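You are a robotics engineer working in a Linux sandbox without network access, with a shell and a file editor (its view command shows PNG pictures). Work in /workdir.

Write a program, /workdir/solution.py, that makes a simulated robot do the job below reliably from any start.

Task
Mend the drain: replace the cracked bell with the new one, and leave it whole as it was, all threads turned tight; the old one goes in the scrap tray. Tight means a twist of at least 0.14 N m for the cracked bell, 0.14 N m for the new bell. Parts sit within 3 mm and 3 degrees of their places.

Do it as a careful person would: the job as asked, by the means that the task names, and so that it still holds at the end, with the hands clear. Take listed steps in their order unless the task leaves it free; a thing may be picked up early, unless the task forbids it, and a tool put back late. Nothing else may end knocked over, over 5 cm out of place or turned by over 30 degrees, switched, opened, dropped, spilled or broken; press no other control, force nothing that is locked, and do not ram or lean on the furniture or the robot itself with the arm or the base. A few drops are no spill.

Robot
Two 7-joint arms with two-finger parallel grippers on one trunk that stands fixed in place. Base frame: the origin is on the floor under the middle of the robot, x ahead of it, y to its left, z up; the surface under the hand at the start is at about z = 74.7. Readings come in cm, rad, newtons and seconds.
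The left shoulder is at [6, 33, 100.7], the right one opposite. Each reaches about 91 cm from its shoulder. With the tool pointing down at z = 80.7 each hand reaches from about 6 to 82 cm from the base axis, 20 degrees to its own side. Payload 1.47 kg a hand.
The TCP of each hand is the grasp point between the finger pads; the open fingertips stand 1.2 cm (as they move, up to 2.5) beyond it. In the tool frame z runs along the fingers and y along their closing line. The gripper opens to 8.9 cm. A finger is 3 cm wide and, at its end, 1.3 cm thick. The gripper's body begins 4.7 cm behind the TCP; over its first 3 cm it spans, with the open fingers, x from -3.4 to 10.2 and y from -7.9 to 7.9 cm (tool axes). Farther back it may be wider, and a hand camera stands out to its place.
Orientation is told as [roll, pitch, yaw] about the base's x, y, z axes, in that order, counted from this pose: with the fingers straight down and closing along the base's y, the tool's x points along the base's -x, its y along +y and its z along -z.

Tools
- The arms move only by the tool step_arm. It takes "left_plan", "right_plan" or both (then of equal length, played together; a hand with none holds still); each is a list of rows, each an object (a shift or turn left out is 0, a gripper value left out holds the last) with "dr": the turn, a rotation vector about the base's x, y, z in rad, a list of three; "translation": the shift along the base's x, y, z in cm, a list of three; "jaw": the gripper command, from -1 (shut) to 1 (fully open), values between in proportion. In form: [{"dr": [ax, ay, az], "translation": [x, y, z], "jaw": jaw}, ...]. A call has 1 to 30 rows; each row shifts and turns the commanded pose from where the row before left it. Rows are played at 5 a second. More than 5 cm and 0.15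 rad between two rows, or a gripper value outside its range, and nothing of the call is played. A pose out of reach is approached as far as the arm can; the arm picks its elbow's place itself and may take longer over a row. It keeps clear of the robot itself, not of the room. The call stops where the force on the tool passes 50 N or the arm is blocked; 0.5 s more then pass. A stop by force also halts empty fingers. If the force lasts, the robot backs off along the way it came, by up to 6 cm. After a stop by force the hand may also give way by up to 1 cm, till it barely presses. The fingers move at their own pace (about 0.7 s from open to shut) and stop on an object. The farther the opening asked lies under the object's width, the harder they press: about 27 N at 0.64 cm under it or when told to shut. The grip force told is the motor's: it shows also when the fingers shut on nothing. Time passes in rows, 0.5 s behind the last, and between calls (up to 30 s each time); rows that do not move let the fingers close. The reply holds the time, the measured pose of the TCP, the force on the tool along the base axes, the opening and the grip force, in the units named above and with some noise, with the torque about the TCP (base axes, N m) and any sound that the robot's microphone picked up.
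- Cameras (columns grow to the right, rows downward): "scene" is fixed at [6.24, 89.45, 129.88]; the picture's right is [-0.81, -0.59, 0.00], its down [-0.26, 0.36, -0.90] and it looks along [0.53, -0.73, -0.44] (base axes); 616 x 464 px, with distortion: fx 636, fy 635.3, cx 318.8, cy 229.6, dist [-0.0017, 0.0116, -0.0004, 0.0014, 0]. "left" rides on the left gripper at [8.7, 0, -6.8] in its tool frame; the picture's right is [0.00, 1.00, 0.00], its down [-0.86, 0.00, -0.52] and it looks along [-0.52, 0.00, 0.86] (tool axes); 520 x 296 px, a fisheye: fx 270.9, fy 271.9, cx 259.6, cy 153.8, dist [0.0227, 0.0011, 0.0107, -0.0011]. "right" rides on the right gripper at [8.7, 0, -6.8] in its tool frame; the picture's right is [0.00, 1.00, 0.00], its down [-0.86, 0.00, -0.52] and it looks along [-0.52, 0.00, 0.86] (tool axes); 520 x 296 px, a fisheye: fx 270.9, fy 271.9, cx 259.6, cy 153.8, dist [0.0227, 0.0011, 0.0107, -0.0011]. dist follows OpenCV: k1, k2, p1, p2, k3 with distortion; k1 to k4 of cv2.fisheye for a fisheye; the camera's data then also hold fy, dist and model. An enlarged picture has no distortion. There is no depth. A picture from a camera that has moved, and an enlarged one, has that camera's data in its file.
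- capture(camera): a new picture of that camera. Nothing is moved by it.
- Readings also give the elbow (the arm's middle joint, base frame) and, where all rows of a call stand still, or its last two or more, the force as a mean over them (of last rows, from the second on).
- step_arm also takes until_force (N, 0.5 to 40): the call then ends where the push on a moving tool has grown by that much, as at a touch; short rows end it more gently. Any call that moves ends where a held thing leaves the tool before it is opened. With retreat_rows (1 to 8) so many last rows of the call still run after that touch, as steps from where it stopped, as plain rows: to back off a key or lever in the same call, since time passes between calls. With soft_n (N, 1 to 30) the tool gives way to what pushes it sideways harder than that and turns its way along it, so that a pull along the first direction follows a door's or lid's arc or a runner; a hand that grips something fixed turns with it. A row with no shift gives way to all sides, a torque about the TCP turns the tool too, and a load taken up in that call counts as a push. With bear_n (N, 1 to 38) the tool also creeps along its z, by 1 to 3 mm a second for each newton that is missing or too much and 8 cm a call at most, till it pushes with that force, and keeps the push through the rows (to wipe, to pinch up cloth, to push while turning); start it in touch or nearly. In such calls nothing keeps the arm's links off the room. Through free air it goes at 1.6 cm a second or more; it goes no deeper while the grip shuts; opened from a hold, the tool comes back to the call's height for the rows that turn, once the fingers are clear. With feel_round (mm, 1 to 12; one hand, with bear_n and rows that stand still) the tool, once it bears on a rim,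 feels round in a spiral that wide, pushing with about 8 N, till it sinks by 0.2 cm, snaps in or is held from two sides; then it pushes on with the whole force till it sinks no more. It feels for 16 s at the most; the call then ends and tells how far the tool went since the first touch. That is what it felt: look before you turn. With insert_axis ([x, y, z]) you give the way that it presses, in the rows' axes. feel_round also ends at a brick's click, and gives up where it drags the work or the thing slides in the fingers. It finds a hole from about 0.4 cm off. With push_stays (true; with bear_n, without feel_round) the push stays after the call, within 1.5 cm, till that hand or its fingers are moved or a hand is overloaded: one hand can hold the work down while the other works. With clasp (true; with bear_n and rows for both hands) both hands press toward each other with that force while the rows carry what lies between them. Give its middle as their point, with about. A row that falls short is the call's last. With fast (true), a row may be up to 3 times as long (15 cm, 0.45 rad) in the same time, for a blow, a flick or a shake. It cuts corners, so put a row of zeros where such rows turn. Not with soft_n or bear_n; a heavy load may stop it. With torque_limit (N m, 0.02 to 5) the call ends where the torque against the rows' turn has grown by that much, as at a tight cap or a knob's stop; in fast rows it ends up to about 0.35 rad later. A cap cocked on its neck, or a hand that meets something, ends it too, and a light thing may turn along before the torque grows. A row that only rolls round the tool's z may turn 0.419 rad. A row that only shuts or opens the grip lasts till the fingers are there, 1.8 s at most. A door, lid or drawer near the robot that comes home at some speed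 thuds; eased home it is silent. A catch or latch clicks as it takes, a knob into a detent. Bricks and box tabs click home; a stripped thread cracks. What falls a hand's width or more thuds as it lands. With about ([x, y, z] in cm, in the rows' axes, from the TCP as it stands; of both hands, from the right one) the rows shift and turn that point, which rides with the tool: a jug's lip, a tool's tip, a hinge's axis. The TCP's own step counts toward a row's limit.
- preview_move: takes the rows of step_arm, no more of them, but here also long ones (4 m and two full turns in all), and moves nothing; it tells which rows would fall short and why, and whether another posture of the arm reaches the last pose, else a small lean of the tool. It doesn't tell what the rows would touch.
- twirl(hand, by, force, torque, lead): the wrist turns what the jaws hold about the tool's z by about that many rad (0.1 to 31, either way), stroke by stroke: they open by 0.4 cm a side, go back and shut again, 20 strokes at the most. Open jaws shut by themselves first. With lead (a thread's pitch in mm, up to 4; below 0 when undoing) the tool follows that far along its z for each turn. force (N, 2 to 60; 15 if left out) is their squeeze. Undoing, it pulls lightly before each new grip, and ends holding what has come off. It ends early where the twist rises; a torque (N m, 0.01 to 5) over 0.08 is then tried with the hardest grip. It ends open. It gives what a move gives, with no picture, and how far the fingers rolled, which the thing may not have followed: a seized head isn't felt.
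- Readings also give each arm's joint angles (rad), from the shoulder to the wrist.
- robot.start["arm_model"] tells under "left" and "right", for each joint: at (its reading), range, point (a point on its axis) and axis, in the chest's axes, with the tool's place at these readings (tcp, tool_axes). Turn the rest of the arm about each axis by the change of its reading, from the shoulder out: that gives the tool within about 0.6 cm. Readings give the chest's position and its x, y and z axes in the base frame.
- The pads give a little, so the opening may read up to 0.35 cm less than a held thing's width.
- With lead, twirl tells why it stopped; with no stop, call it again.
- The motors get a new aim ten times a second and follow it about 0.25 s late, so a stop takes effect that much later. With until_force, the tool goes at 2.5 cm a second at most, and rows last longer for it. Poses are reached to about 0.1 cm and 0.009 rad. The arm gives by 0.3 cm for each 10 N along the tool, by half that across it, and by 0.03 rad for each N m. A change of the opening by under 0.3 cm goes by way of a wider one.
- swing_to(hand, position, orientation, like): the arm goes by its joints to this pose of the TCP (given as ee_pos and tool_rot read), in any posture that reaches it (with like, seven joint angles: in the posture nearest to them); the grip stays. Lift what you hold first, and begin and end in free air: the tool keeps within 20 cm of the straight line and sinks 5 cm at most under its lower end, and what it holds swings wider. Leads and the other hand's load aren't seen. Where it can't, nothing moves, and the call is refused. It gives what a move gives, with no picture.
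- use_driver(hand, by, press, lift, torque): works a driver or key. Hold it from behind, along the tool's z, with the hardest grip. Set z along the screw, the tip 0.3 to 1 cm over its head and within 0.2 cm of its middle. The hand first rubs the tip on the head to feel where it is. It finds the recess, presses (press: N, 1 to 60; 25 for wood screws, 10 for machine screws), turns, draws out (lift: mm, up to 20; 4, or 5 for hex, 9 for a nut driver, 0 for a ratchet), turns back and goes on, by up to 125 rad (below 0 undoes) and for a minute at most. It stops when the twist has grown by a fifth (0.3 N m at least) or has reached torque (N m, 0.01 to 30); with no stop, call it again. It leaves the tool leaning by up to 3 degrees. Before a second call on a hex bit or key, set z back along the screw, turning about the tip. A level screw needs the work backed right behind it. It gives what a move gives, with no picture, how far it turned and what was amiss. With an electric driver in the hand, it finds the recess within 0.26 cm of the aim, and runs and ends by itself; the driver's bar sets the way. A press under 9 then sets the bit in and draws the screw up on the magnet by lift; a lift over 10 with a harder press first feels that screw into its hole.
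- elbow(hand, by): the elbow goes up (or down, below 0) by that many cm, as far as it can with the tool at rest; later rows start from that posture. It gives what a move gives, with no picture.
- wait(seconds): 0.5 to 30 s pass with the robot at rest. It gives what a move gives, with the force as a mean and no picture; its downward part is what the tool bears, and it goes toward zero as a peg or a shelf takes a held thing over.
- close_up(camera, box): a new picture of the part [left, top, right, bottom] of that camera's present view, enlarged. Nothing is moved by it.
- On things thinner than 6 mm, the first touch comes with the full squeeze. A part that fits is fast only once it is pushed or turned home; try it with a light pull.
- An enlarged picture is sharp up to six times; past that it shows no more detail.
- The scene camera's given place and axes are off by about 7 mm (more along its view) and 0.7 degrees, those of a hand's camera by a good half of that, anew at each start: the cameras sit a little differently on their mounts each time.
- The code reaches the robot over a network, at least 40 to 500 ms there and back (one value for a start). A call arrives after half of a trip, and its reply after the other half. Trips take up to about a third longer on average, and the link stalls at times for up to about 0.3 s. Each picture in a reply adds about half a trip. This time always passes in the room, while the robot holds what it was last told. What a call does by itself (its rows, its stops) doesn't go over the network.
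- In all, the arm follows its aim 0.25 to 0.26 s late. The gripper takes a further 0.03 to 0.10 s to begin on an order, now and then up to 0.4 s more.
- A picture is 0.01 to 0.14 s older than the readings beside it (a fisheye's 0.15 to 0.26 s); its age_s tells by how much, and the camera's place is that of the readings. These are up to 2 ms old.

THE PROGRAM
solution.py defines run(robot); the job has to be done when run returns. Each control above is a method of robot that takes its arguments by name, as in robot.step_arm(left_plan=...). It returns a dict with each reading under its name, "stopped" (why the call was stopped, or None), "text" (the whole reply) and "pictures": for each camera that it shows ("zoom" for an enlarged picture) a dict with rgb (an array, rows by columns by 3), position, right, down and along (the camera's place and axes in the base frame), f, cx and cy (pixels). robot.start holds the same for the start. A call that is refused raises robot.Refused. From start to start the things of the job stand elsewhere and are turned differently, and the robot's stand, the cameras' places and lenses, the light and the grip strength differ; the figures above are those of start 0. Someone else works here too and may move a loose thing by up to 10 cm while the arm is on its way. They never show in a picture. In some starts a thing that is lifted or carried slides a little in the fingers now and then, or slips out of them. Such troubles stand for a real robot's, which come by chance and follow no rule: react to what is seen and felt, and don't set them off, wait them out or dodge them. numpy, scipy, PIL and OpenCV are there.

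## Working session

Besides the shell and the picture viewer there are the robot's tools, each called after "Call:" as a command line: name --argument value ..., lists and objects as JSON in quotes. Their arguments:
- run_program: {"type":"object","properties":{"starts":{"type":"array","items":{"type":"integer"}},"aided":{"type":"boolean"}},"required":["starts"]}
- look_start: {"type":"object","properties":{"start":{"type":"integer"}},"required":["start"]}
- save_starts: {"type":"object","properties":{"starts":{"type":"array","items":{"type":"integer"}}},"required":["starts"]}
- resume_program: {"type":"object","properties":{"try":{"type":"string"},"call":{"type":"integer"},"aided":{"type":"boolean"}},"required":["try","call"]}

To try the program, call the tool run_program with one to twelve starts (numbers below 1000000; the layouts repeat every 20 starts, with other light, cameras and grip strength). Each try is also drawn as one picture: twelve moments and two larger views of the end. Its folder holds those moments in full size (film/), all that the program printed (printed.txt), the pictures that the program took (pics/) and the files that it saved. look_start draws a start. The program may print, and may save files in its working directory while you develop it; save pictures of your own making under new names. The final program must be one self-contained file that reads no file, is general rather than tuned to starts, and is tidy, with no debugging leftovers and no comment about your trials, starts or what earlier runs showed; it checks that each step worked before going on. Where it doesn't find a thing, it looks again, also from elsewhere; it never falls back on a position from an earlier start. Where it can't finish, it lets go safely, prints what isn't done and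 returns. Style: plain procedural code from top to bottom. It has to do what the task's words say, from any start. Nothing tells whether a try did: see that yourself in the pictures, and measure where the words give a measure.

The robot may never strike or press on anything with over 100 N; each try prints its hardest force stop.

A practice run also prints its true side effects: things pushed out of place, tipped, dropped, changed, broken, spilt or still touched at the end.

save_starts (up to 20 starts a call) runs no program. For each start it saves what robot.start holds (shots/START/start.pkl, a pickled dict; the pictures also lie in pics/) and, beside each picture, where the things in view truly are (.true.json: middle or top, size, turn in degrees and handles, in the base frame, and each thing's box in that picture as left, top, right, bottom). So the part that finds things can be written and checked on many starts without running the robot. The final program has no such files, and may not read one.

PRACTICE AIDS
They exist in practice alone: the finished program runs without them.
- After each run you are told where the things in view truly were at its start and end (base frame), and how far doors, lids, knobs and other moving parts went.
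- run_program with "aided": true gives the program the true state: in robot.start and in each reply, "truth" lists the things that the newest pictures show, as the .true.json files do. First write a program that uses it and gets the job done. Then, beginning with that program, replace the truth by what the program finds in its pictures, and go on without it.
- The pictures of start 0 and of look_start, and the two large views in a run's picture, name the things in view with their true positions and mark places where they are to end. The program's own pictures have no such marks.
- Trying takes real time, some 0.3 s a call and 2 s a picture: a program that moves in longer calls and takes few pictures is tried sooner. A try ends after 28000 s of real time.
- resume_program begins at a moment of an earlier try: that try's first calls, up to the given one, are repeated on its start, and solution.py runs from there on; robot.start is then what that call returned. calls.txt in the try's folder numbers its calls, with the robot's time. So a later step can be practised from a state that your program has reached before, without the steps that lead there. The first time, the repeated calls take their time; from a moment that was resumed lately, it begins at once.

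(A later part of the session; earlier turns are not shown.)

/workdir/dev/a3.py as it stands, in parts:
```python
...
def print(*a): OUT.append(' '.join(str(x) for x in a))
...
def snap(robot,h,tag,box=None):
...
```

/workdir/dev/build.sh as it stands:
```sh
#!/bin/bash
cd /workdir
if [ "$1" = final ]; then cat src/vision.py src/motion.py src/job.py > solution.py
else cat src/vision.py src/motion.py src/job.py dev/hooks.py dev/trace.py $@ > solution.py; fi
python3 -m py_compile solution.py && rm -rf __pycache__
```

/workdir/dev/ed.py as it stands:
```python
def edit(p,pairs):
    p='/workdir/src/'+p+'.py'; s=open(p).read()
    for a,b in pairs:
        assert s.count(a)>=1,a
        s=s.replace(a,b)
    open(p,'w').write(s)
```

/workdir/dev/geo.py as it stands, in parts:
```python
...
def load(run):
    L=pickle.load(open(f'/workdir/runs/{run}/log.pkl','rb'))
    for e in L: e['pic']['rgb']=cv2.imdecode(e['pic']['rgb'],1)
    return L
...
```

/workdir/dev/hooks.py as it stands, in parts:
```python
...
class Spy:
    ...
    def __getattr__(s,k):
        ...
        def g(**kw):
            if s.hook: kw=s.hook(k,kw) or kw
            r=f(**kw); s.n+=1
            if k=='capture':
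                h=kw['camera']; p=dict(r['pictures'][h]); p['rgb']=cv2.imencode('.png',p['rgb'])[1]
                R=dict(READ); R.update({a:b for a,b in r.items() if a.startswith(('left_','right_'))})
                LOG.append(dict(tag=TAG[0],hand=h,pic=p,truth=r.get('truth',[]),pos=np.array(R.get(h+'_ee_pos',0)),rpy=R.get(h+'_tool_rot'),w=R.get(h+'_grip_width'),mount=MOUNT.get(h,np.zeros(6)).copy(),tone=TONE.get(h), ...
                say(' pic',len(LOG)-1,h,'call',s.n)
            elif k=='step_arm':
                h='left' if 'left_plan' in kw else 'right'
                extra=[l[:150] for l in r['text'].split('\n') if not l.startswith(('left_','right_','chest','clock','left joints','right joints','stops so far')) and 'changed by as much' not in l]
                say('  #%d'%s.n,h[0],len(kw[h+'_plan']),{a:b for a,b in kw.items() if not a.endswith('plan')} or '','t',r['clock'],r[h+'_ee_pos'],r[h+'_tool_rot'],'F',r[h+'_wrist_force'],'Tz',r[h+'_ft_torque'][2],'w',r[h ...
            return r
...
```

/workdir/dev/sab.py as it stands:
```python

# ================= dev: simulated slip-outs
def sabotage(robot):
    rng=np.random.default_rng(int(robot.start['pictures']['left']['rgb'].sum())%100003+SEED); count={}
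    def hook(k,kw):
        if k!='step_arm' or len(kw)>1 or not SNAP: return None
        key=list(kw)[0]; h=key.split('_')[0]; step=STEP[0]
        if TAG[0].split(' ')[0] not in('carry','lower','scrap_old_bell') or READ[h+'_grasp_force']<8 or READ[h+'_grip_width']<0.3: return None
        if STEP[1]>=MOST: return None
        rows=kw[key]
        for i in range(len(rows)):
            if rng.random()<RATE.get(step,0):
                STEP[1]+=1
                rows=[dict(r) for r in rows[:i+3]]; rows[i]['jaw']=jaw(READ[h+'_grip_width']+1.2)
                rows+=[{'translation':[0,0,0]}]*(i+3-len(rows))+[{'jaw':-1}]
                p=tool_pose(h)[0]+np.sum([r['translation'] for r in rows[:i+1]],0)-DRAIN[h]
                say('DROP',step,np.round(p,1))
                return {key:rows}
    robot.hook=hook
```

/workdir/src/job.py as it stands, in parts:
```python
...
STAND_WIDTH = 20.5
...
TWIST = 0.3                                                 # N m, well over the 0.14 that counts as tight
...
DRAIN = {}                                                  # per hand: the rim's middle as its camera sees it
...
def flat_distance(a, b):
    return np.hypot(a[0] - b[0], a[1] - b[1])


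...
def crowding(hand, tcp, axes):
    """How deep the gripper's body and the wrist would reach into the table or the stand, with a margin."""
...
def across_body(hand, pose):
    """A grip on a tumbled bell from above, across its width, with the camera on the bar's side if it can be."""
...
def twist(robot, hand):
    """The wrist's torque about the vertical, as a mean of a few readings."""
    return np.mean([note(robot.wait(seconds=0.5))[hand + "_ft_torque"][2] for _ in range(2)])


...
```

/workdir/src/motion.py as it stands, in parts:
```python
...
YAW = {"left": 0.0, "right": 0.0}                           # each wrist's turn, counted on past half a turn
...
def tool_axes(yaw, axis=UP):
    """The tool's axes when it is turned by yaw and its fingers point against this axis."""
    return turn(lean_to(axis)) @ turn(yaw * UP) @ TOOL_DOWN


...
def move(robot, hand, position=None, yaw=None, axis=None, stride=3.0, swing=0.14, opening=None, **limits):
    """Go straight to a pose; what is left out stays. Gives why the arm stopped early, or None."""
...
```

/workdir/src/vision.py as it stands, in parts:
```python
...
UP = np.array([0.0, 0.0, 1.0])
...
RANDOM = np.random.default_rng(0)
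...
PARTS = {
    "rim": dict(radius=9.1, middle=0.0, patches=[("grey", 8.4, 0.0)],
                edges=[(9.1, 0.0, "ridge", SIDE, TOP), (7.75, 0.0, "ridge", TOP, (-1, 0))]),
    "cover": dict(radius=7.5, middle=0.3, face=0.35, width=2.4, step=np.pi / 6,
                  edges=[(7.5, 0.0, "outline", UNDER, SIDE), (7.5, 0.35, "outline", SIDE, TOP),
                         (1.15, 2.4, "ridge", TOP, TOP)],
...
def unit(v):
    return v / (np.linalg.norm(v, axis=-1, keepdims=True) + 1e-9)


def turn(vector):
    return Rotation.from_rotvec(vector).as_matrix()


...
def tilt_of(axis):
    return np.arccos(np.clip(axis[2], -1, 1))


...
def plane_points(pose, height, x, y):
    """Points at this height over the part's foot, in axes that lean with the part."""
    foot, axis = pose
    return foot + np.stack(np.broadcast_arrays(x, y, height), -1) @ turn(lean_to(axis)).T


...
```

```bash
cd /workdir; awk '/^> set_aside basket/{f=1} /^< set_aside/{if(f)exit} f' runs/018_start21/out.txt | grep -v " pic \| yaw " | cut -c1-230 | head -90; awk '/^> tighten/{f=1} /^< let_go/{if(f)exit} f' runs/018_start21/out.txt | cut -c1-330
```

```text
> set_aside basket
> find basket
 at call 55
  #56 l 10  t 77.6 [39.71, 9.76, 100.49] [0.002, 0.0, 0.002] F [-0.2, 0.3, -0.6] Tz 0.0 w 4.62 
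 search basket 1 v spread [22.0, 26.0, 0.5] sway 0.00 -> [49.69 10.28 74.27] tilt 0.0 score 0.25 err [ 4.69  0.28 -9.63] ttilt 0 tyaw -90.0
 search basket 1 v spread [1.0, 1.0, 0.6] sway 0.00 -> [45.    9.89 83.68] tilt 0.0 score 0.67 err [ 0.   -0.11 -0.22] ttilt 0 tyaw -90.0
< find ok tilt 0 err 0.2 TRUE [ 0.1  0.1 -2.3] tilt 0
> grip_handle basket
  #59 l 3  t 82.6 [45.12, 10.0, 96.58] [0.0, 0.0, 0.002] F [-0.3, 0.7, 0.8] Tz 0.0 w 3.74 
  #60 l 2  t 83.6 [44.89, 9.67, 92.35] [0.0, 0.0, 0.002] F [0.3, 0.1, 0.3] Tz 0.01 w 3.74 
 search basket 1 v spread [1.0, 1.0, 1.0] sway 0.00 -> [44.93  9.89 83.79] tilt 0.0 score 0.68 err [-0.07 -0.11 -0.11] ttilt 0 tyaw -90.0
  #63 l 2 {'until_force': 5} t 88.4 [45.07, 10.07, 87.87] [0.0, 0.0, 0.0] F [-0.5, -0.3, -0.2] Tz -0.04 w 3.74 
 search basket 1 v spread [1.0, 1.0, 1.0] sway 0.00 -> [44.93  9.88 83.81] tilt 0.0 score 0.68 err [-0.07 -0.12 -0.09] ttilt 0 tyaw -90.0
  #66 l 1  t 91.8 [44.97, 9.88, 87.61] [-0.002, 0.0, 0.002] F [-0.4, 0.5, -0.6] Tz 0.0 w 3.74 
  #67 l 7 {'until_force': 3} t 93.5 [44.99, 9.87, 86.74] [0.0, 0.0, 0.0] F [0.2, -0.4, 1.0] Tz -0.01 w 3.74 
  #68 l 1  t 94.3 [44.93, 9.86, 86.99] [0.0, 0.0, 0.0] F [-0.3, 0.6, 0.0] Tz 0.0 w 3.74 
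  #69 l 1  t 95.7 [44.97, 9.79, 86.98] [0.009, 0.002, 0.0] F [0.6, 0.7, 0.0] Tz -0.02 w 1.6 
< grip_handle ok
> carry 
  #70 l 3  t 96.9 [45.03, 9.79, 92.5] [0.007, 0.002, 0.0] F [0.0, 0.3, 0.3] Tz -0.01 w 0.01 
< carry False
> let_go 
  #71 l 1  t 98.1 [45.03, 9.81, 92.47] [0.007, 0.002, 0.0] F [-0.3, 0.3, 0.4] Tz 0.02 w 2.19 
  #72 l 4  t 99.5 [44.94, 9.77, 99.39] [0.007, 0.002, 0.0] F [-0.3, 0.3, 0.4] Tz 0.0 w 2.19 
< let_go None
> find basket
 at call 72
  #73 l 2  t 100.7 [40.15, 9.81, 100.56] [-0.002, -0.002, 0.001] F [0.5, -0.1, -0.5] Tz -0.01 w 2.19 
  #76 l 4  t 103.5 [35.96, 18.82, 103.41] [-0.004, -0.002, 0.0] F [-1.3, 0.4, -0.9] Tz -0.02 w 2.19 
 search basket 2 v spread [22.0, 26.0, 0.5] sway 0.00 -> [50.    7.14 74.91] tilt 0.0 score 0.27 err [ 4.9  -2.56 -9.19] ttilt 2 tyaw -90.0
 search basket 2 v spread [1.0, 1.0, 0.6] sway 0.00 -> [44.99  9.61 84.06] tilt 0.0 score 0.72 err [-0.11 -0.09 -0.04] ttilt 2 tyaw -90.0
 search basket 2 v spread [10, 10, 6] sway 1.70 -> [45.02  9.58 84.  ] tilt 2.4 score 0.72 err [-0.09 -0.07 -0.1 ] ttilt 2 tyaw -90.0
 search basket 2 v spread [2.5, 2.5, 2.5] sway 0.70 -> [45.02  9.57 84.  ] tilt 2.4 score 0.72 err [-0.09 -0.07 -0.1 ] ttilt 2 tyaw -90.0
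 search basket 2 v spread [18.0, 20.0, 3.5] sway 1.70 -> [48.29  8.21 81.6 ] tilt 54.3 score 0.42 err [ 2.2  -1.12 -3.04] ttilt 2 tyaw -90.0
 search basket 2 v spread [2.5, 2.5, 2.5] sway 0.70 -> [47.06  8.95 83.95] tilt 60.7 score 0.43 err [ 0.88 -0.41 -0.82] ttilt 2 tyaw -90.0
< find ok tilt 0 err 0.2 TRUE [ 0.2 -0.2 -2.1] tilt 2
> grip_handle basket
  #79 l 5  t 122.9 [45.05, 9.53, 96.25] [-0.004, 0.001, -0.001] F [0.2, -0.1, -0.3] Tz -0.01 w 3.77 
  #80 l 2  t 123.9 [44.97, 9.77, 92.9] [-0.005, 0.001, 0.0] F [-0.8, 0.6, -0.9] Tz 0.01 w 3.77 
 search basket 1 v spread [1.0, 1.0, 1.0] sway 0.00 -> [44.97  9.54 84.07] tilt 0.0 score 0.67 err [-0.13 -0.16 -0.03] ttilt 2 tyaw -90.0
  #83 l 2 {'until_force': 5} t 129.4 [44.99, 9.31, 88.07] [0.004, 0.003, 0.0] F [0.6, 0.5, -0.1] Tz 0.01 w 3.77 
 search basket 1 v spread [1.0, 1.0, 1.0] sway 0.00 -> [45.01  9.54 83.97] tilt 0.0 score 0.56 err [-0.09 -0.16 -0.13] ttilt 2 tyaw -90.0
  #86 l 1  t 133.2 [45.02, 9.65, 87.96] [0.002, 0.002, 0.0] F [0.0, 0.1, -0.2] Tz 0.01 w 3.77 
  #87 l 7 {'until_force': 3} t 134.9 [44.94, 9.69, 87.05] [0.002, 0.002, 0.0] F [-0.1, -0.9, 0.1] Tz -0.03 w 3.77 
  #88 l 1  t 135.7 [44.93, 9.69, 87.33] [0.002, 0.002, 0.0] F [0.7, -0.7, -0.2] Tz -0.03 w 3.77 
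  #89 l 1  t 136.7 [44.92, 9.73, 87.32] [-0.002, 0.002, 0.0] F [0.2, 0.5, -0.1] Tz -0.01 w 1.59 
< grip_handle ok
> carry 
  #90 l 3  t 137.9 [44.94, 9.74, 92.53] [0.0, 0.0, 0.0] F [0.2, 0.3, 0.3] Tz -0.01 w 0.0 
< carry False
> let_go 
  #91 l 1  t 139.1 [44.95, 9.77, 92.49] [0.002, 0.001, 0.0] F [0.5, 0.7, 0.3] Tz -0.01 w 2.2 
  #92 l 4  t 140.5 [44.91, 9.7, 99.62] [0.0, 0.0, -0.002] F [-0.5, 0.4, 0.5] Tz 0.01 w 2.2 
< let_go None
> find basket
 at call 92
  #93 l 2  t 141.6 [39.91, 9.76, 100.36] [0.0, -0.002, 0.0] F [0.5, -0.3, 0.2] Tz -0.01 w 2.2 
  #96 l 4  t 144.3 [36.02, 18.78, 103.52] [0.0, -0.003, -0.001] F [-0.3, -0.4, 0.0] Tz 0.0 w 2.2 
 search basket 2 v spread [22.0, 26.0, 0.5] sway 0.00 -> [50.46  6.61 74.65] tilt 0.0 score 0.27 err [ 5.36 -2.99 -9.55] ttilt 5 tyaw -90.0
 search basket 2 v spread [1.0, 1.0, 0.6] sway 0.00 -> [45.13  9.39 84.13] tilt 0.0 score 0.64 err [ 0.03 -0.21 -0.07] ttilt 5 tyaw -90.0
 search basket 2 v spread [10, 10, 6] sway 1.70 -> [45.09  9.38 84.09] tilt 4.6 score 0.76 err [-0.03 -0.12 -0.11] ttilt 5 tyaw -90.0
 search basket 2 v spread [2.5, 2.5, 2.5] sway 0.70 -> [45.09  9.38 84.09] tilt 4.6 score 0.76 err [-0.03 -0.12 -0.11] ttilt 5 tyaw -90.0
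 search basket 2 v spread [18.0, 20.0, 3.5] sway 1.70 -> [48.6   7.92 81.9 ] tilt 63.6 score 0.42 err [ 2.4  -1.32 -3.03] ttilt 5 tyaw -90.0
 search basket 2 v spread [2.5, 2.5, 2.5] sway 0.70 -> [47.23  7.67 82.67] tilt 53.6 score 0.43 err [ 1.28 -1.32 -2.06] ttilt 5 tyaw -90.0
< find ok tilt 5 err 0.2 TRUE [ 0.2 -0.3 -2. ] tilt 5
> grip_handle basket
  #99 l 5  t 169.8 [44.91, 10.3, 96.57] [-0.078, -0.012, 0.004] F [0.3, 0.0, 0.8] Tz 0.0 w 3.79 
  #100 l 2  t 170.8 [44.89, 9.93, 92.8] [-0.077, -0.021, 0.0] F [-0.7, 0.1, -0.4] Tz 0.01 w 3.79 
 search basket 1 v spread [1.0, 1.0, 1.0] sway 0.15 -> [45.02  9.39 84.15] tilt 4.5 score 0.70 err [-0.1  -0.11 -0.05] ttilt 5 tyaw -90.0
  #103 l 2 {'until_force': 5} t 176.0 [45.08, 9.69, 88.2] [-0.079, -0.012, 0.0] F [0.4, -0.6, -0.3] Tz -0.01 w 3.79 
 search basket 1 v spread [1.0, 1.0, 1.0] sway 0.15 -> [45.02  9.37 84.15] tilt 4.5 score 0.69 err [-0.1  -0.13 -0.05] ttilt 5 tyaw -90.0
  #106 l 1  t 179.7 [44.94, 9.64, 88.04] [-0.078, -0.019, 0.001] F [0.0, -0.4, -0.4] Tz -0.02 w 3.79 
  #107 l 7 {'until_force': 3} t 181.4 [44.86, 9.53, 87.05] [-0.078, -0.021, 0.0] F [-0.3, -0.2, 0.9] Tz -0.01 w 3.79 
  #108 l 1  t 182.2 [44.79, 9.47, 87.33] [-0.078, -0.021, 0.0] F [0.0, 1.2, 0.3] Tz -0.01 w 3.79 
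  #109 l 1  t 183.5 [44.81, 9.7, 87.28] [-0.077, -0.021, 0.003] F [-0.7, 4.0, -0.3] Tz 0.01 w 1.6 
< grip_handle ok
> carry 
  #110 l 3  t 184.7 [44.87, 9.77, 92.95] [-0.077, -0.021, 0.0] F [-0.1, -0.8, -1.0] Tz 0.01 w 1.6 
 search basket 1 v spread [0.9, 0.9, 0.9] sway 0.15 -> [45.1   9.43 89.82] tilt 4.8 score 0.70 err [-0.02 -0.07 -0.08] ttilt 5 tyaw -90.0
 hold True [-0.15 -0.1   3.13] [ 0.  0. -1.] -0.1
  #113 l 10  t 190.0 [34.56, 30.8, 92.63] [0.003, 0.0, -0.004] F [1.3, 0.0, -0.5] Tz 0.01 w 1.6 
< carry True
> lower 
  #114 l 6  t 191.8 [34.98, 30.99, 81.99] [0.003, 0.005, 0.005] F [-0.4, -0.4, -0.3] Tz -0.01 w 1.6 
 search basket 1 v spread [0.9, 0.9, 0.9] sway 0.15 -> [35.12 30.85 78.87] tilt 0.3 score 0.73 err [-0.07 -0.15 -0.03] ttilt 0 tyaw -90.0
 hold True [-0.16 -0.15  3.1 ] [ 0.  0. -1.] -0.1
  #117 l 7 {'until_force': 4} t 196.6 [34.76, 31.01, 78.81] [0.0, -0.004, 0.003] F [-0.6, -0.5, -1.3] Tz 0.0 w 1.6 
 search basket 1 v spread [0.9, 0.9, 0.9] sway 0.15 -> [34.95 30.91 75.69] tilt 0.2 score 0.75 err [-0.05 -0.09 -0.11] ttilt 0 tyaw -90.0
 hold True [-0.17 -0.09  3.13] [-0.  0. -1.] -0.1
  #120 l 1 {'until_force': 4} t 200.0 [34.78, 31.04, 78.43] [0.009, 0.0, -0.006] F [-0.7, 0.2, -1.1] Tz -0.01 w 1.6 
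> tighten 
 twist -0.005 {'left': np.float64(0.004000000299998474), 'right': np.float64(0.02101799963277909)}
  #215 r 30 {'bear_n': 4, 'torque_limit': 0.3, 'about': [-0.179006652360151, 2.7768750145540366e-05, -6.044359759493261]} t 344.1 [45.0, 10.02, 84.96] [-0.003, 0.0, -1.552] F [1.4, 0.8, 0.5] Tz 0.08 w 1.2 ['stopped in row 24 (right hand): the torque grew by the amount asked; the commanded pose is now the measured one']
  #216 r 1  t 344.9 [45.0, 10.02, 84.96] [-0.003, 0.0, -1.552] F [0.7, -0.3, -0.5] Tz 0.29 w 1.2 
 twist 0.600 {'left': np.float64(0.004000000299998474), 'right': np.float64(-1.5520000001499739)}
  #219 r 1  t 347.9 [45.0, 10.02, 84.96] [-0.003, 0.0, -1.558] F [0.1, -0.6, 0.4] Tz 0.36 w 1.23 
< tighten True
> let_go 
  #220 r 1  t 349.1 [45.0, 10.02, 84.96] [-0.004, 0.0, -1.55] F [0.1, 0.4, -0.2] Tz 0.03 w 3.4 
  #221 r 4  t 350.5 [45.09, 9.92, 91.92] [-0.002, 0.002, -1.55] F [-0.3, 0.4, 0.0] Tz 0.0 w 3.4 
```

```bash
cd /workdir; for d in runs/00[89]* runs/01[0-58]*; do python3 - $d <<'E'
import sys,re
d=sys.argv[1]
try: t=open(d+'/out.txt').read().split('\n')
except: sys.exit()
w=None; step=''
for i,l in enumerate(t):
    if l.startswith('> ') and l.split()[1] in('set_aside','scrap_old_bell','fit_new_bell','put_back'): step=l
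    m=re.match(r'  #(\d+) (\w) (\d+) .* w ([\d.]+)',l)
    if m:
        nw=float(m.group(4))
        if w and w[0]==m.group(2) and nw<0.3 and 1.0<w[1]<2.6: print(d[5:],step,w[2].split('] [')[0][-24:],'->',l[:200])
        w=(m.group(2),nw,l)
E
done | head -30
```

```text
015_start3 > set_aside basket 1.1 [40.07, 10.06, 86.95 ->   #71 l 3  t 92.4 [40.25, 10.11, 92.61] [-0.001, 0.0, 0.0] F [-0.4, 0.5, -0.1] Tz 0.0 w 0.01 
018_start21 > set_aside basket 95.7 [44.97, 9.79, 86.98 ->   #70 l 3  t 96.9 [45.03, 9.79, 92.5] [0.007, 0.002, 0.0] F [0.0, 0.3, 0.3] Tz -0.01 w 0.01 
018_start21 > set_aside basket 36.7 [44.92, 9.73, 87.32 ->   #90 l 3  t 137.9 [44.94, 9.74, 92.53] [0.0, 0.0, 0.0] F [0.2, 0.3, 0.3] Tz -0.01 w 0.0 
```

```bash
cd /workdir; grep -l "left the tool" runs/*/out.txt; grep -h "left the tool" runs/0{08,09,10,11,12,13,14,15}*/out.txt | cut -c1-300 | head; for d in runs/0{08,09,10,11,12,13,14,15,18}*; do echo -n "$(basename $d):"; grep -E -c " w 0\.[012]" $d/out.txt | tr '\n' ' '; done; echo; for d in runs/0{08,09,10,11,12,13,14}*; do grep -E -B3 -m1 " w 0\.[012]" $d/out.txt | cut -c1-200 | sed "s#^#$(basename $d) #"; done | head -60
```

```text
runs/009_start5/out.txt
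runs/015_start5/out.txt
runs/016_start13/out.txt
runs/017_start18/out.txt
mv[41.5  26.89 93.    0.  ] t 44.3 [41.67, 26.88, 93.05] [-0.002, 0.0, 0.004] F [0.4, 0.9, -1.0] T [-0.12, 0.0, 0.01] w 0.0 22.6 ['stopped in row 1 (left hand): the held thing left the tool; the commanded pose is now the measured one']
  #206 l 8  t 357.4 [29.26, 29.15, 88.17] [0.002, -0.01, 0.003] F [-0.4, 0.0, 1.7] Tz 0.03 w 0.0 ['stopped in row 7 (left hand): the held thing left the tool; the commanded pose is now the measured one']
008_start1:008_start2:008_start3:008_start4:009_start10:0 009_start2:0 009_start3:2 009_start5:3 009_start6:0 009_start7:0 009_start8:0 009_start9:0 010_start1:0 010_start27:0 010_start28:0 010_start6:0 010_start7:0 010_start8:0 011_start3:0 011_start8:0 011_start9:0 012_start7:0 013_start7:0 013_start9:0 014_start7:015_start10:0 015_start2:0 015_start3:1 015_start4:0 015_start5:1 015_start6:0 018_start20:0 018_start21:2 018_start31:0 018_start32:0 018_start33:0 018_start34:0 
009_start3   held strainer basket released strainer basket [ 0.    0.05 -1.7 ] yaw 270 tilt 0 w 3.94 t 201.1 z 86.9
009_start3 !touch slotted drain cover[42.   32.4  77.48  0.  ] t 211.7 [41.94, 32.51, 77.48] [0.0, -0.002, -0.001] F [0.3, 0.0, 0.9] T [0.03, 0.02, 0.03] w 4.14 0.3 []
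009_start3   held slotted drain cover gripped slotted drain cover [ 0.15 -0.03 -1.77] yaw 270 tilt 0 w 2.39 t 213.9 z 77.67
009_start3   held slotted drain cover lifted slotted drain cover [ 0.14  0.24 -6.81] yaw 270 tilt 0 w 0.01 t 215.5 z 82.71
009_start5   held slotted drain cover carried slotted drain cover [ 0.07 -0.01 -1.76] yaw 270 tilt 0 w 2.39 t 37.9 z 92.86
009_start5   held slotted drain cover carried slotted drain cover [ 0.06 -0.06 -1.75] yaw 270 tilt 0 w 2.39 t 40.1 z 92.95
009_start5   held slotted drain cover carried slotted drain cover [ -1.48   4.82 -16.74] yaw 278 tilt 1 w 1.76 t 42.4 z 93.14
009_start5 mv[41.5  26.89 93.    0.  ] t 44.3 [41.67, 26.88, 93.05] [-0.002, 0.0, 0.004] F [0.4, 0.9, -1.0] T [-0.12, 0.0, 0.01] w 0.0 22.6 ['stopped in row 1 (left hand): the held thing left the tool; the commagrep: runs/008*/out.txt: No such file or directory
grep: runs/014*/out.txt: No such file or directory
grep: runs/008_start1/out.txt: No such file or directory
grep: runs/008_start2/out.txt: No such file or directory
grep: runs/008_start3/out.txt: No such file or directory
grep: runs/008_start4/out.txt: No such file or directory
grep: runs/014_start7/out.txt: No such file or directory
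grep: runs/008_start1/out.txt: No such file or directory
grep: runs/008_start2/out.txt: No such file or directory
grep: runs/008_start3/out.txt: No such file or directory
grep: runs/008_start4/out.txt: No such file or directory
grep: runs/014_start7/out.txt: No such file or directory
```

```bash
cd /workdir/dev; python3 - <<'E'
from ed import edit
edit('job',[('''    for _ in range(12):
        move(robot, hand, yaw=YAW[hand] - 0.01)
        if twist(robot, hand) - idle > TWIST:
            move(robot, hand, yaw=YAW[hand] + 0.005)
            return''','''    for _ in range(24):
        move(robot, hand, yaw=YAW[hand] - 0.005)
        if twist(robot, hand) - idle > TWIST:
            return''')])
E
cat > res.sh <<'E'
#!/bin/bash
# res.sh run call [extra]: build for resuming
cd /workdir; python3 - $1 $2 <<'P'
import pickle,sys
s=pickle.load(open(f'runs/{sys.argv[1]}/snap.pkl','rb'))[int(sys.argv[2])]
open('/tmp/res.py','w').write('\nRESUME=%r\n'%pickle.dumps(s)); print(s[0],s[2:])
P
shift; shift; dev/build.sh /tmp/res.py $@
E
chmod +x res.sh; ./res.sh 017_start16 705; grep -n -A12 "at call 705" ../runs/017_start16/out.txt | cut -c1-200
```

```text
705 ('fit_new_bell', ('right',))
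1220: at call 705
1221-  #706 r 2  t 1015.7 [39.72, 14.95, 100.76] [-0.003, -0.003, 0.0] F [-0.1, 0.4, 0.0] Tz 0.03 w 3.36 
1222- pic 153 right call 708
1223-  #709 r 4  t 1018.4 [36.11, 5.85, 103.2] [0.002, 0.0, 0.0] F [-0.4, 0.6, -0.1] Tz 0.02 w 3.36 
1224- pic 154 right call 711
1225- search new bell 2 v spread [22.0, 26.0, 0.5] sway 0.00 -> [34.28 35.7  74.32] tilt 0.0 score 0.60 err [-11.02  21.8   -6.58] ttilt 142 tyaw -149.0
1226- search new bell 2 v spread [1.0, 1.0, 1.0] sway 0.00 -> [45.89 13.91 80.44] tilt 0.0 score 0.30 err [ 0.59  0.01 -0.46] ttilt 142 tyaw -149.0
1227- search new bell 2 v spread [10, 10, 6] sway 3.14 -> [46.49 13.04 85.36] tilt 140.7 score 0.86 err [-0.05  0.02  0.2 ] ttilt 142 tyaw -149.0
1228- search new bell 2 v spread [2.5, 2.5, 2.5] sway 3.14 -> [46.49 13.04 85.36] tilt 140.7 score 0.86 err [-0.05  0.02  0.2 ] ttilt 142 tyaw -149.0
1229- search new bell 2 v spread [24.0, 28.0, 3.5] sway 3.14 -> [45.14 14.24 82.52] tilt 38.2 score 0.74 err [ 1.05 -0.53  1.1 ] ttilt 142 tyaw -149.0
1230- search new bell 2 v spread [2.5, 2.5, 2.5] sway 3.14 -> [46.49 13.04 85.36] tilt 140.8 score 0.86 err [-0.05  0.02  0.2 ] ttilt 142 tyaw -149.0
1231- bar 99.0 6
1232-< find ok tilt 141 err 0.2 TRUE [ 0.4 -1.1 -4.3] tilt 142
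```

Call:
resume_program --try "017_start16" --call 705 --aided true

```text
start 16: the program ran to its end; ended at 1547 s after 212 calls; force stops 0; side effects: none; picture: runs/019_start16/film.png
truly, at the start (base frame, cm): strainer basket middle [45.0, 15.0, 85.2], turned -90.0 degrees; slotted drain cover middle [45.0, 15.0, 87.9], turned -90.0 degrees; new bell middle [35.5, -7.0, 77.1], turned -28.0 degrees; trap scrap top [51.3, -10.8, 75.1], turned -91.0 degrees; scrap tray middle [51.3, -10.8, 76.2], turned -91.0 degrees; brass finial middle [41.0, -33.5, 75.7], turned 90.0 degrees; brass finial middle [34.5, -33.5, 75.7], turned 90.0 degrees
truly, at the end (base frame, cm): strainer basket middle [34.7, 36.0, 76.0], turned -90.0 degrees; slotted drain cover middle [50.1, 43.1, 75.9], turned -91.0 degrees; new bell middle [47.0, 16.4, 82.8], turned -64.0 degrees; cracked bell middle [51.5, -10.9, 77.5], turned 178.0 degrees; trap scrap top [51.3, -10.8, 75.1], turned -91.0 degrees; leaflet middle [70.7, 30.7, 88.0], turned -81.0 degrees; round bean tin middle [40.0, 51.0, 75.8], turned -90.0 degrees; green gift box right inner wall middle [42.0, 62.9, 74.8], turned to 0.0 degrees (shut 90.0, open 0.0); scrap tray middle [51.3, -10.8, 76.2], turned -91.0 degrees; green gift box right wall top middle [42.0, 66.3, 74.8], turned to 0.0 degrees (shut 90.0, open 0.0); green gift box right outer wall middle [42.0, 69.7, 74.8], turned to -0.0 degrees (shut 90.0, open 0.0); green gift box right front ear middle [33.3, 70.7, 74.8], turned to -0.0 degrees (shut 90.0, open 0.0); green gift box right back ear middle [50.6, 70.7, 74.8], turned to 0.0 degrees (shut 90.0, open 0.0); green gift box right lid wing middle [59.6, 71.4, 74.8], turned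 to 0.0 degrees (shut 90.0, open 0.0)
truly, parts that move: green gift box right inner wall turns from 90 (shut) to 0 (open) degrees: 0 at the start, 0 to 0 on the way, 0 at the end; green gift box right wall top turns from 90 (shut) to 0 (open) degrees: 0 at the start, 0 to 0 on the way, 0 at the end; green gift box right outer wall turns from 90 (shut) to 0 (open) degrees: -0 at the start, -0 to -0 on the way, -0 at the end; green gift box right back ear turns from 90 (shut) to 0 (open) degrees: 0 at the start, 0 to 0 on the way, 0 at the end; green gift box right lid wing turns from 90 (shut) to 0 (open) degrees: 0 at the start, 0 to 0 on the way, 0 at the end; green gift box right front ear turns from 90 (shut) to 0 (open) degrees: -0 at the start, -0 to -0 on the way, -0 at the end; green gift box back wall turns from 90 (shut) to 0 (open) degrees: -0 at the start, -0 to -0 on the way, -0 at the end
step: False
```

```bash
cd /workdir; grep -v " pic \|^ bar\| 2 v spread" runs/019_start16/out.txt | cut -c1-250 | head -60;  python3 dev/sum.py 019 2>&1 | head -3 | cut -c1-1500
```

```text
> fit_new_bell 
> find new bell
 at call 705
  #706 r 2  t 1018.2 [39.72, 15.03, 100.83] [0.0, 0.004, 0.0] F [-0.7, 0.2, 0.4] Tz -0.01 w 3.41 
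 search new bell 1 v spread [22.0, 26.0, 0.5] sway 0.00 -> [50.35 17.44 74.33] tilt 0.0 score 0.44 err [ 3.65  0.64 -6.17] ttilt 163 tyaw -56.0
 search new bell 1 v spread [1.0, 1.0, 0.6] sway 0.00 -> [46.13 16.25 79.25] tilt 0.0 score 0.13 err [-0.57 -0.55 -1.25] ttilt 163 tyaw -56.0
  #709 r 4  t 1023.8 [36.14, 5.9, 103.08] [0.007, -0.002, -0.002] F [0.6, -0.4, -0.2] Tz -0.02 w 3.41 
< find ok tilt 163 err 0.1 TRUE [ 1.8  1.8 -4.7] tilt 163
> free_spots 
  #712 r 6  t 1047.9 [27.62, -8.9, 107.85] [0.002, -0.003, 0.0] F [-0.1, -0.4, -0.3] Tz 0.01 w 3.41 
  #715 r 4  t 1050.7 [38.91, -8.9, 107.65] [-0.002, -0.002, 0.0] F [-0.6, -0.5, 0.6] Tz -0.01 w 3.41 
< free_spots [array([34.91327009, -6.96955362, 74.73670831])]
> grip_tumbled new bell
  #718 r 10  t 1054.7 [48.52, 16.54, 96.5] [0.131, 0.064, -1.223] F [0.2, -0.3, 0.8] Tz -0.03 w 2.61 
  #719 r 1  t 1055.4 [48.46, 16.49, 94.86] [0.131, 0.064, -1.223] F [-0.2, -0.9, -0.2] Tz 0.0 w 2.61 
 search new bell 1 v spread [1.0, 1.0, 1.0] sway 0.25 -> [46.15 16.39 85.17] tilt 163.6 score 0.77 err [-0.08  0.08 -0.04] ttilt 163 tyaw -56.0
  #722 r 1  t 1059.0 [48.34, 16.47, 96.55] [0.131, 0.064, -1.222] F [0.3, -0.3, -0.1] Tz -0.01 w 2.61 
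  #723 r 4  t 1060.5 [47.91, 18.15, 96.69] [0.147, 0.002, -0.745] F [-0.4, 0.0, -0.1] Tz 0.02 w 2.61 
  #724 r 2  t 1061.6 [47.87, 18.14, 92.92] [0.141, -0.009, -0.745] F [0.0, 0.8, 0.8] Tz 0.01 w 2.61 
  #725 r 16 {'until_force': 4} t 1064.7 [47.91, 18.57, 88.91] [0.141, -0.009, -0.745] F [0.4, -0.5, 0.3] Tz 0.02 w 2.61 
  #726 r 1  t 1065.7 [47.9, 18.57, 88.91] [0.141, -0.009, -0.745] F [0.1, -0.4, -0.2] Tz 0.0 w 0.0 
  #727 r 1  t 1066.8 [47.91, 18.57, 88.91] [0.141, -0.009, -0.745] F [-0.9, -0.1, 0.4] Tz -0.01 w 2.58 
  #728 r 4  t 1068.3 [47.45, 17.89, 96.1] [0.141, -0.009, -0.745] F [1.2, -0.9, 0.3] Tz -0.01 w 2.58 
< grip_tumbled None
> find new bell
 at call 728
  #729 r 7  t 1070.3 [40.86, 16.32, 100.54] [0.0, 0.0, 0.001] F [0.1, 0.8, 0.4] Tz 0.03 w 2.58 
  #732 r 4  t 1073.0 [37.45, 7.46, 103.47] [0.0, 0.0, 0.0] F [0.3, 0.3, -0.4] Tz -0.02 w 2.58 
< find ok tilt 163 err 0.0 TRUE [ 1.8  1.8 -4.7] tilt 163
> grip_tumbled new bell
  #735 r 6  t 1102.3 [46.85, 18.19, 96.66] [0.14, -0.032, -0.523] F [0.3, 1.1, 0.6] Tz 0.0 w 2.58 
  #736 r 1  t 1103.1 [47.03, 18.25, 94.91] [0.145, -0.033, -0.524] F [-0.2, 0.1, 0.1] Tz -0.02 w 2.58 
 search new bell 1 v spread [1.0, 1.0, 1.0] sway 0.25 -> [46.14 16.35 85.25] tilt 163.4 score 0.85 err [-0.09  0.05  0.05] ttilt 163 tyaw -56.0
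  #739 r 1  t 1106.4 [47.13, 18.62, 93.0] [0.142, -0.038, -0.534] F [0.1, -0.6, 1.1] Tz -0.01 w 2.58 
  #740 r 16 {'until_force': 4} t 1109.5 [47.54, 18.82, 88.91] [0.143, -0.038, -0.532] F [-0.3, 0.3, 0.0] Tz -0.01 w 2.58 
  #741 r 1  t 1110.5 [47.46, 18.88, 88.91] [0.141, -0.04, -0.532] F [0.2, -0.6, 0.4] Tz -0.01 w 0.0 
  #742 r 1  t 1111.6 [47.47, 18.88, 88.93] [0.143, -0.038, -0.532] F [0.5, -0.5, -0.1] Tz 0.02 w 2.6 
  #743 r 4  t 1113.0 [46.82, 18.09, 95.88] [0.143, -0.038, -0.534] F [-0.9, 0.2, 0.0] Tz -0.01 w 2.6 
< grip_tumbled None
> find new bell
 at call 743
  #744 r 1  t 1113.8 [46.73, 18.18, 96.58] [0.141, -0.039, -0.532] F [-0.1, 0.4, 0.0] Tz -0.01 w 2.6 
  #745 r 5  t 1115.3 [41.22, 16.28, 100.53] [0.002, -0.002, 0.004] F [0.4, -1.0, 0.1] Tz 0.0 w 2.6 
  #748 r 4  t 1118.0 [37.15, 7.45, 103.71] [0.0, 0.004, 0.0] F [0.2, -0.4, -0.4] Tz 0.01 w 2.6 
< find ok tilt 163 err 0.1 TRUE [ 1.8  1.8 -4.7] tilt 163
> grip_tumbled new bell
  #751 r 11  t 1143.4 [48.76, 16.39, 96.41] [0.128, 0.068, -1.276] F [0.9, 0.4, 0.1] Tz 0.0 w 2.6 
  #752 r 1  t 1144.3 [48.39, 16.33, 95.0] [0.131, 0.073, -1.276] F [0.1, -0.6, -0.1] Tz 0.02 w 2.6 
 search new bell 1 v spread [1.0, 1.0, 1.0] sway 0.25 -> [46.14 16.37 85.17] tilt 163.5 score 0.82 err [-0.09  0.06 -0.03] ttilt 163 tyaw -56.0
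  #755 r 1  t 1147.6 [48.4, 16.37, 96.53] [0.131, 0.073, -1.274] F [0.4, -0.6, 0.0] Tz 0.0 w 2.6 
  #756 r 7  t 1149.5 [46.65, 18.72, 96.54] [0.129, -0.049, -0.398] F [0.1, -0.7, -0.6] Tz 0.02 w 2.6 
  #757 r 2  t 1150.5 [46.78, 18.6, 92.91] [0.139, -0.049, -0.4] F [-1.2, 0.3, 0.2] Tz -0.01 w 2.6 
  #758 r 16 {'until_force': 4} t 1153.3 [47.09, 19.19, 89.29] [0.139, -0.049, -0.4] F [-0.8, -1.2, -0.1] Tz -0.03 w 2.6 
  #759 r 1  t 1154.3 [47.2, 19.17, 89.26] [0.139, -0.049, -0.4] F [0.7, 1.2, -0.8] Tz 0.01 w 0.01 
  #760 r 1  t 1155.4 [47.18, 19.16, 89.27] [0.138, -0.049, -0.4] F [-0.1, -1.4, 0.6] Tz -0.02 w 2.61 
  #761 r 4  t 1156.8 [46.31, 18.31, 96.34] [0.14, -0.051, -0.4] F [-0.1, 0.0, -0.6] Tz 0.0 w 2.61 
< grip_tumbled None
> find new bell
 at call 761
  #762 r 4  t 1158.2 [41.36, 16.34, 100.46] [0.0, 0.0, 0.004] F [0.3, 0.4, -0.5] Tz -0.02 w 2.61 
019_start16 step: False |fit_n grip_tumbled=X {t163 e0.0 T [ 1.8 1.8 -4.7] t163} grip_tumbled=X {t163 e0.1 T [ 1.8 1.8 -4.7] t163} grip_tumbled=X {t142 e0.8 T [ 1.8 1.8 -4.7] t163} grip_tumbled=X {t163 e0.1 T [ 1.8 1.8 -4.7] t163} grip_tumbled=X {t163 e0.1 T [ 1.8 1.8 -4.7] t163} grip_tumbled=X {t141 e1.2 T [ 1.8 1.8 -4.7] t163} grip_tumbled=X {t141 e0.8 T [ 2.1 1.4 -4.8] t164} grip_tumbled=X {t164 e0.2 T [ 2.1 1.4 -4.8] t164} grip_tumbled=X {t164 e0.1 T [ 2.1 1.4 -4.8] t164} grip_tumbled=X {t140 e0.8 T [ 2.1 1.4 -4.8] t164} grip_tumbled=X {t164 e0.0 T [ 2.1 1.4 -4.8] t164} grip_tumbled=X fit_new_bell=X
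      cover [ 0.   0.  75.9] y-91 t0 basket [-15.4  -7.1  76. ] y-90 t0 new [ -3.1 -26.7  82.8] y-64 t164 old-tray [ 0.2 -0.1  1.3]
```

```bash
cd /workdir/dev; python3 - <<'E'
from ed import edit
edit('job',[('''    """A grip on the wall of a bell that lies open end up, where its lip is highest."""
    foot, axis = pose
    outward = unit(np.cross(axis, np.cross(UP + RANDOM.normal(0, 0.1, 3), axis)))
''','''    """A grip on the wall of a bell that lies open end up, where its lip is high and far from the drain's rim."""
    foot, axis = pose
    angle = np.arange(24) * np.pi / 12
    outward = max(plane_points((np.zeros(3), axis), 0.0, np.cos(angle), np.sin(angle)),
                  key=lambda way: abs(flat_distance(foot + 5 * way, DRAIN[hand]) - PARTS["rim"]["radius"]) + 2 * way[2])
''')])
E
sed -i "s/ and 'changed by as much' not in l\]/]; extra=['TOUCH' if 'changed by as much' in l else l for l in extra]/" hooks.py; grep -n "TOUCH" hooks.py | cut -c1-80; sed -i "s/extra=\[l\[:150\] for/extra=[l[:190] for/" hooks.py; ./res.sh 017_start16 705
```

```text
21:                extra=[l[:150] for l in r['text'].split('\n') if not l.starts
705 ('fit_new_bell', ('right',))
```

Call:
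resume_program --try "017_start16" --call 705 --aided true

```text
start 16: the program ran to its end; ended at 1758 s after 349 calls; force stops 0; side effects: none; picture: runs/020_start16/film.png
truly, at the start (base frame, cm): strainer basket middle [45.0, 15.0, 85.2], turned -90.0 degrees; slotted drain cover middle [45.0, 15.0, 87.9], turned -90.0 degrees; new bell middle [35.5, -7.0, 77.1], turned -28.0 degrees; trap scrap top [51.3, -10.8, 75.1], turned -91.0 degrees; scrap tray middle [51.3, -10.8, 76.2], turned -91.0 degrees; brass finial middle [41.0, -33.5, 75.7], turned 90.0 degrees; brass finial middle [34.5, -33.5, 75.7], turned 90.0 degrees
truly, at the end (base frame, cm): strainer basket middle [34.7, 36.0, 76.0], turned -90.0 degrees; slotted drain cover middle [50.1, 43.1, 75.9], turned -91.0 degrees; new bell middle [35.6, -6.9, 77.1], turned 116.0 degrees; cracked bell middle [51.5, -10.9, 77.5], turned 178.0 degrees; trap scrap top [51.3, -10.8, 75.1], turned -91.0 degrees; scrap tray middle [51.3, -10.8, 76.2], turned -91.0 degrees; round bean tin middle [40.0, 51.0, 75.8], turned -90.0 degrees; brass finial middle [34.5, -33.5, 75.7], turned 90.0 degrees; brass finial middle [41.0, -33.5, 75.7], turned 90.0 degrees; brass finial middle [47.5, -33.5, 75.7], turned 90.0 degrees; green gift box right inner wall middle [42.0, 62.9, 74.8], turned to 0.0 degrees (shut 90.0, open 0.0); green gift box right wall top middle [42.0, 66.3, 74.8], turned to 0.0 degrees (shut 90.0, open 0.0); brass finial middle [54.0, -33.5, 75.7], turned 90.0 degrees; green gift box right outer wall middle [42.0, 69.7, 74.8], turned to -0.0 degrees (shut 90.0, open 0.0); green gift box right front ear middle [33.3, 70.7, 74.8], turned to -0.0 degrees (shut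 90.0, open 0.0); green gift box right back ear middle [50.6, 70.7, 74.8], turned to 0.0 degrees (shut 90.0, open 0.0)
truly, parts that move: green gift box right inner wall turns from 90 (shut) to 0 (open) degrees: 0 at the start, 0 to 0 on the way, 0 at the end; green gift box right wall top turns from 90 (shut) to 0 (open) degrees: 0 at the start, 0 to 0 on the way, 0 at the end; green gift box right outer wall turns from 90 (shut) to 0 (open) degrees: -0 at the start, -0 to -0 on the way, -0 at the end; green gift box right front ear turns from 90 (shut) to 0 (open) degrees: -0 at the start, -0 to -0 on the way, -0 at the end; green gift box right back ear turns from 90 (shut) to 0 (open) degrees: 0 at the start, 0 to 0 on the way, 0 at the end; green gift box right lid wing turns from 90 (shut) to 0 (open) degrees: 0 at the start, 0 to 0 on the way, 0 at the end
step: False
```

```bash
cd /workdir; python3 dev/sum.py 020 2>&1 | head -1 | cut -c1-1500; awk '/^> tip_/{n++} n==2{f=1} n==3{exit} f' runs/020_start16/out.txt | grep -v " pic \|^ bar\| 2 v spread" | cut -c1-200 | head -50
```

```text
020_start16 step: False |fit_n {t137 e1.2 T [ 1.8 1.8 -4.7] t163} grip_tumbled=X {t153 e0.8 T [ 1.7 2. -4.7] t163} t {t179 e-1.0 T ?} t {t179 e0.3 T [ -9.5 -16.5 -10.5] t180} t 0.26 {t179 e-1.0 T ?} t {t149 e0.2 T [ -8.9 -17.4 -10.5] t149} t 0.34 {t179 e0.4 T [ -9.2 -22.1 -10.5] t180} t {t149 e0.2 T [ -9.3 -16.3 -10.5] t149} t 0.26 {t178 e0.3 T [ -9. -22. -10.5] t180} t {t179 e0.3 T [ -8.9 -16.5 -10.5] t180} t {t179 e-1.0 T ?} t {t149 e0.2 T [ -9.5 -15.7 -10.5] t149} t 1.18 fit_new_bell=X
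> tip_towards_upright 
> carry 
  #773 r 8  t 1177.5 [35.72, -6.67, 93.81] [0.002, -0.005, 1.557] F [-1.0, -0.2, 0.0] Tz 0.01 w 7.23 
 hold True [0. 0. 4.] [-0. -0. -1.] 0.0
  #776 r 23  t 1183.8 [36.05, -7.06, 93.35] [0.0, 0.002, -1.57] F [-0.1, -1.1, 0.6] Tz 0.0 w 7.23 
< carry True
  #777 r 9  t 1186.2 [35.84, -7.01, 88.91] [0.007, 1.154, -1.569] F [0.0, 0.1, -0.7] Tz -0.01 w 7.23 
> lower 
  #778 r 4  t 1187.6 [35.93, -6.96, 82.73] [-0.004, 1.145, -1.569] F [0.1, -0.4, -0.1] Tz 0.03 w 7.23 
 hold True [-3.65  0.    1.63] [ 0.91  0.   -0.41] 0.0
  #781 r 6 {'until_force': 4} t 1190.5 [35.85, -6.89, 79.69] [-0.005, 1.145, -1.571] F [-0.5, 0.0, -1.1] Tz -0.02 w 7.23 
 hold True [-3.65  0.    1.63] [ 0.91  0.   -0.41] 0.0
  #784 r 10 {'until_force': 3} t 1193.2 [35.97, -6.92, 78.81] [-0.002, 1.145, -1.569] F [0.0, -0.4, 1.1] Tz 0.02 w 7.23 ['TOUCH']
< lower 0.07
> let_go 
  #785 r 1  t 1194.2 [35.97, -6.92, 78.8] [0.007, 1.152, -1.56] F [0.1, 0.3, -0.6] Tz -0.01 w 8.87 
  #786 r 4  t 1195.5 [36.09, -13.34, 81.75] [0.011, 1.15, -1.557] F [0.1, 0.0, -1.1] Tz 0.01 w 8.86 
< let_go None
< tip_towards_upright None
> find new bell
 at call 786
  #787 r 5  t 1197.2 [35.89, -13.59, 96.67] [-0.011, 1.152, -1.579] F [-0.1, -0.2, 0.1] Tz -0.01 w 8.87 
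  #788 r 20  t 1201.8 [30.93, -6.77, 100.52] [0.003, 0.0, 0.002] F [0.7, -0.2, -0.7] Tz 0.03 w 8.87 
  #791 r 4  t 1204.5 [27.03, -15.89, 103.6] [0.007, -0.002, 0.002] F [-0.4, -0.3, 0.1] Tz 0.04 w 8.87 
< find ok tilt 179 err 0.3 TRUE [ -9.5 -16.5 -10.5] tilt 180
> grip_tumbled new bell
  #794 r 6  t 1235.0 [33.53, -4.35, 96.55] [-0.01, -0.011, -0.576] F [0.1, -0.6, 0.0] Tz 0.01 w 2.57 
  #795 r 3  t 1236.3 [33.62, -4.49, 88.39] [-0.011, -0.002, -0.569] F [0.0, 0.7, -0.6] Tz 0.02 w 2.57 
 search new bell 1 v spread [1.0, 1.0, 1.0] sway 0.25 -> [35.39 -1.45 79.57] tilt 179.4 score 0.83 err [-0.03  0.03  0.07] ttilt 180 tyaw 87.0
  #798 r 1  t 1239.3 [33.63, -4.23, 86.56] [-0.011, -0.002, -0.588] F [0.5, 1.0, 0.1] Tz 0.05 w 2.57 
  #799 r 16 {'until_force': 4} t 1243.0 [33.27, -4.04, 80.63] [-0.009, 0.0, -0.587] F [-0.2, 0.2, 0.4] Tz 0.02 w 2.57 
  #800 r 1  t 1244.0 [33.27, -4.04, 80.62] [-0.009, 0.0, -0.587] F [0.4, -0.3, -0.3] Tz 0.0 w 0.65 
< grip_tumbled ok
```

```bash
cd /workdir/dev; python3 - <<'E'
from ed import edit
edit('job',[('''    """A grip on a tumbled bell from above, across its width, with the camera on the bar's side if it can be."""''',
'''    """A grip across a tumbled bell's width, ready to tip it onto its side or from there onto its foot."""'''),
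('''    tip = tilt - np.pi / 2 if tilt > 1.9 else tilt
    return {"tcp": tcp, "yaw": yaw, "axis": UP, "opening": 8.9, "widths": (6.5, 7.9), "foot": np.array([0, 0, 4.0]),
            "tip": min(tip, 1.15) if np.cos(yaw - facing) > 0 or tilt > 3.0 else 0.0}
''','''    tip = tilt - np.pi / 2 if tilt > 1.9 else tilt
    if np.cos(yaw - facing) < 0 and tilt < 3.0:             # the wrist can only turn the bell round for now
        tip = 0.0
    lean = turn(yaw * UP) @ turn([0, -np.clip(tip - MOST_LEAN, 0, 0.42), 0]) @ UP
    return {"tcp": tcp, "yaw": yaw, "axis": lean, "opening": 8.9, "widths": (6.5, 7.9), "tip": min(tip, MOST_LEAN),
            "foot": np.array([0, 0, 4.0])}
'''),
('''TRIES = 6
''','''MOST_LEAN = 1.15                                            # how far a hand at the table leans with its camera up
TRIES = 6
'''),
('''    hemmed_in = np.abs(pose[0] - DRAIN[hand])[:2].max() < STAND_WIDTH / 2 + 7
    plan = over_lip if hemmed_in and tilt_of(pose[1]) > 2.0 else across_body
    grip = plan(hand, pose)
''','''    grip = across_body(hand, pose)
    hemmed_in = (flat_distance(pose[0], DRAIN[hand]) < STAND_WIDTH / 2
                 or crowding(hand, grip["tcp"], tool_axes(grip["yaw"], grip["axis"])) > 3)
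    plan = over_lip if hemmed_in and tilt_of(pose[1]) > 2.0 else across_body
    grip = plan(hand, pose)
''')])
E
./res.sh 017_start16 705
```

```text
705 ('fit_new_bell', ('right',))
```

Call:
resume_program --try "017_start16" --call 705 --aided true

```text
start 16: the program ran to its end; ended at 1697 s after 260 calls; force stops 0; side effects: none; picture: runs/021_start16/film.png
truly, at the start (base frame, cm): strainer basket middle [45.0, 15.0, 85.2], turned -90.0 degrees; slotted drain cover middle [45.0, 15.0, 87.9], turned -90.0 degrees; new bell middle [35.5, -7.0, 77.1], turned -28.0 degrees; trap scrap top [51.3, -10.8, 75.1], turned -91.0 degrees; scrap tray middle [51.3, -10.8, 76.2], turned -91.0 degrees; brass finial middle [41.0, -33.5, 75.7], turned 90.0 degrees; brass finial middle [34.5, -33.5, 75.7], turned 90.0 degrees
truly, at the end (base frame, cm): strainer basket middle [34.7, 36.0, 76.0], turned -90.0 degrees; slotted drain cover middle [50.1, 43.1, 75.9], turned -91.0 degrees; new bell middle [45.0, 15.0, 81.4], turned 92.0 degrees; cracked bell middle [51.5, -10.9, 77.5], turned 178.0 degrees; trap scrap top [51.3, -10.8, 75.1], turned -91.0 degrees; green gift box right front ear middle [33.3, 70.7, 74.8], turned to -0.0 degrees (shut 90.0, open 0.0); green gift box right outer wall middle [42.0, 69.7, 74.8], turned to -0.0 degrees (shut 90.0, open 0.0); green gift box right wall top middle [42.0, 66.3, 74.8], turned to 0.0 degrees (shut 90.0, open 0.0); leaflet middle [70.7, 30.7, 88.0], turned -81.0 degrees; green gift box right inner wall middle [42.0, 62.9, 74.8], turned to 0.0 degrees (shut 90.0, open 0.0); scrap tray middle [51.3, -10.8, 76.2], turned -91.0 degrees; green gift box right back ear middle [50.6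, 70.7, 74.8], turned to 0.0 degrees (shut 90.0, open 0.0); green gift box front wall middle [33.2, 82.0, 74.8], turned to 0.0 degrees (shut 90.0, open 0.0); green gift box middle [42.0, 82.0, 74.8], turned -90.0 degrees; round bean tin middle [40.0, 51.0, 75.8], turned -90.0 degrees; green gift box back wall middle [50.8, 82.0, 74.8], turned to -0.0 degrees (shut 90.0, open 0.0)
truly, parts that move: green gift box right inner wall turns from 90 (shut) to 0 (open) degrees: 0 at the start, 0 to 0 on the way, 0 at the end; green gift box right wall top turns from 90 (shut) to 0 (open) degrees: 0 at the start, 0 to 0 on the way, 0 at the end; green gift box right outer wall turns from 90 (shut) to 0 (open) degrees: -0 at the start, -0 to -0 on the way, -0 at the end; green gift box right front ear turns from 90 (shut) to 0 (open) degrees: -0 at the start, -0 to -0 on the way, -0 at the end; green gift box right back ear turns from 90 (shut) to 0 (open) degrees: 0 at the start, 0 to 0 on the way, 0 at the end; green gift box right lid wing turns from 90 (shut) to 0 (open) degrees: 0 at the start, 0 to 0 on the way, 0 at the end; green gift box front wall turns from 90 (shut) to 0 (open) degrees: 0 at the start, 0 to 0 on the way, 0 at the end; green gift box back wall turns from 90 (shut) to 0 (open) degrees: -0 at the start, -0 to -0 on the way, -0 at the end
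step: True
```

```bash
cd /workdir; python3 dev/sum.py 021 2>&1 | head -1 | cut -c1-1500; grep "twist" runs/021_start16/out.txt | cut -c1-14 | tr '\n' ' '
```

```text
021_start16 step: True |fit_n {t141 e1.0 T [ 1.8 1.8 -4.7] t163} t -1.12 {t179 e0.3 T [ -8.8 -21.9 -10.5] t180} t -0.38 {t90 e0.1 T [ -9.3 -20.9 -9.2] t90} t {t90 e0.0 T [-10.9 -22.8 -9.2] t90} t -1.89 {t0 e0.2 T [ -9.1 -21.5 -10.5] t0} h
 twist 0.015 {  twist 0.265 {  twist 0.225 {  twist 0.490 { 
```

```bash
cd /workdir; cat > /tmp/cfg.py <<'E'

SEED=5; MOST=1; CYCLES=(0,0,3)
RATE={'scrap_old_bell':0.07,'fit_new_bell':0.07}
E
dev/build.sh dev/sab.py dev/loop.py /tmp/cfg.py
```

```text
(no output)
```

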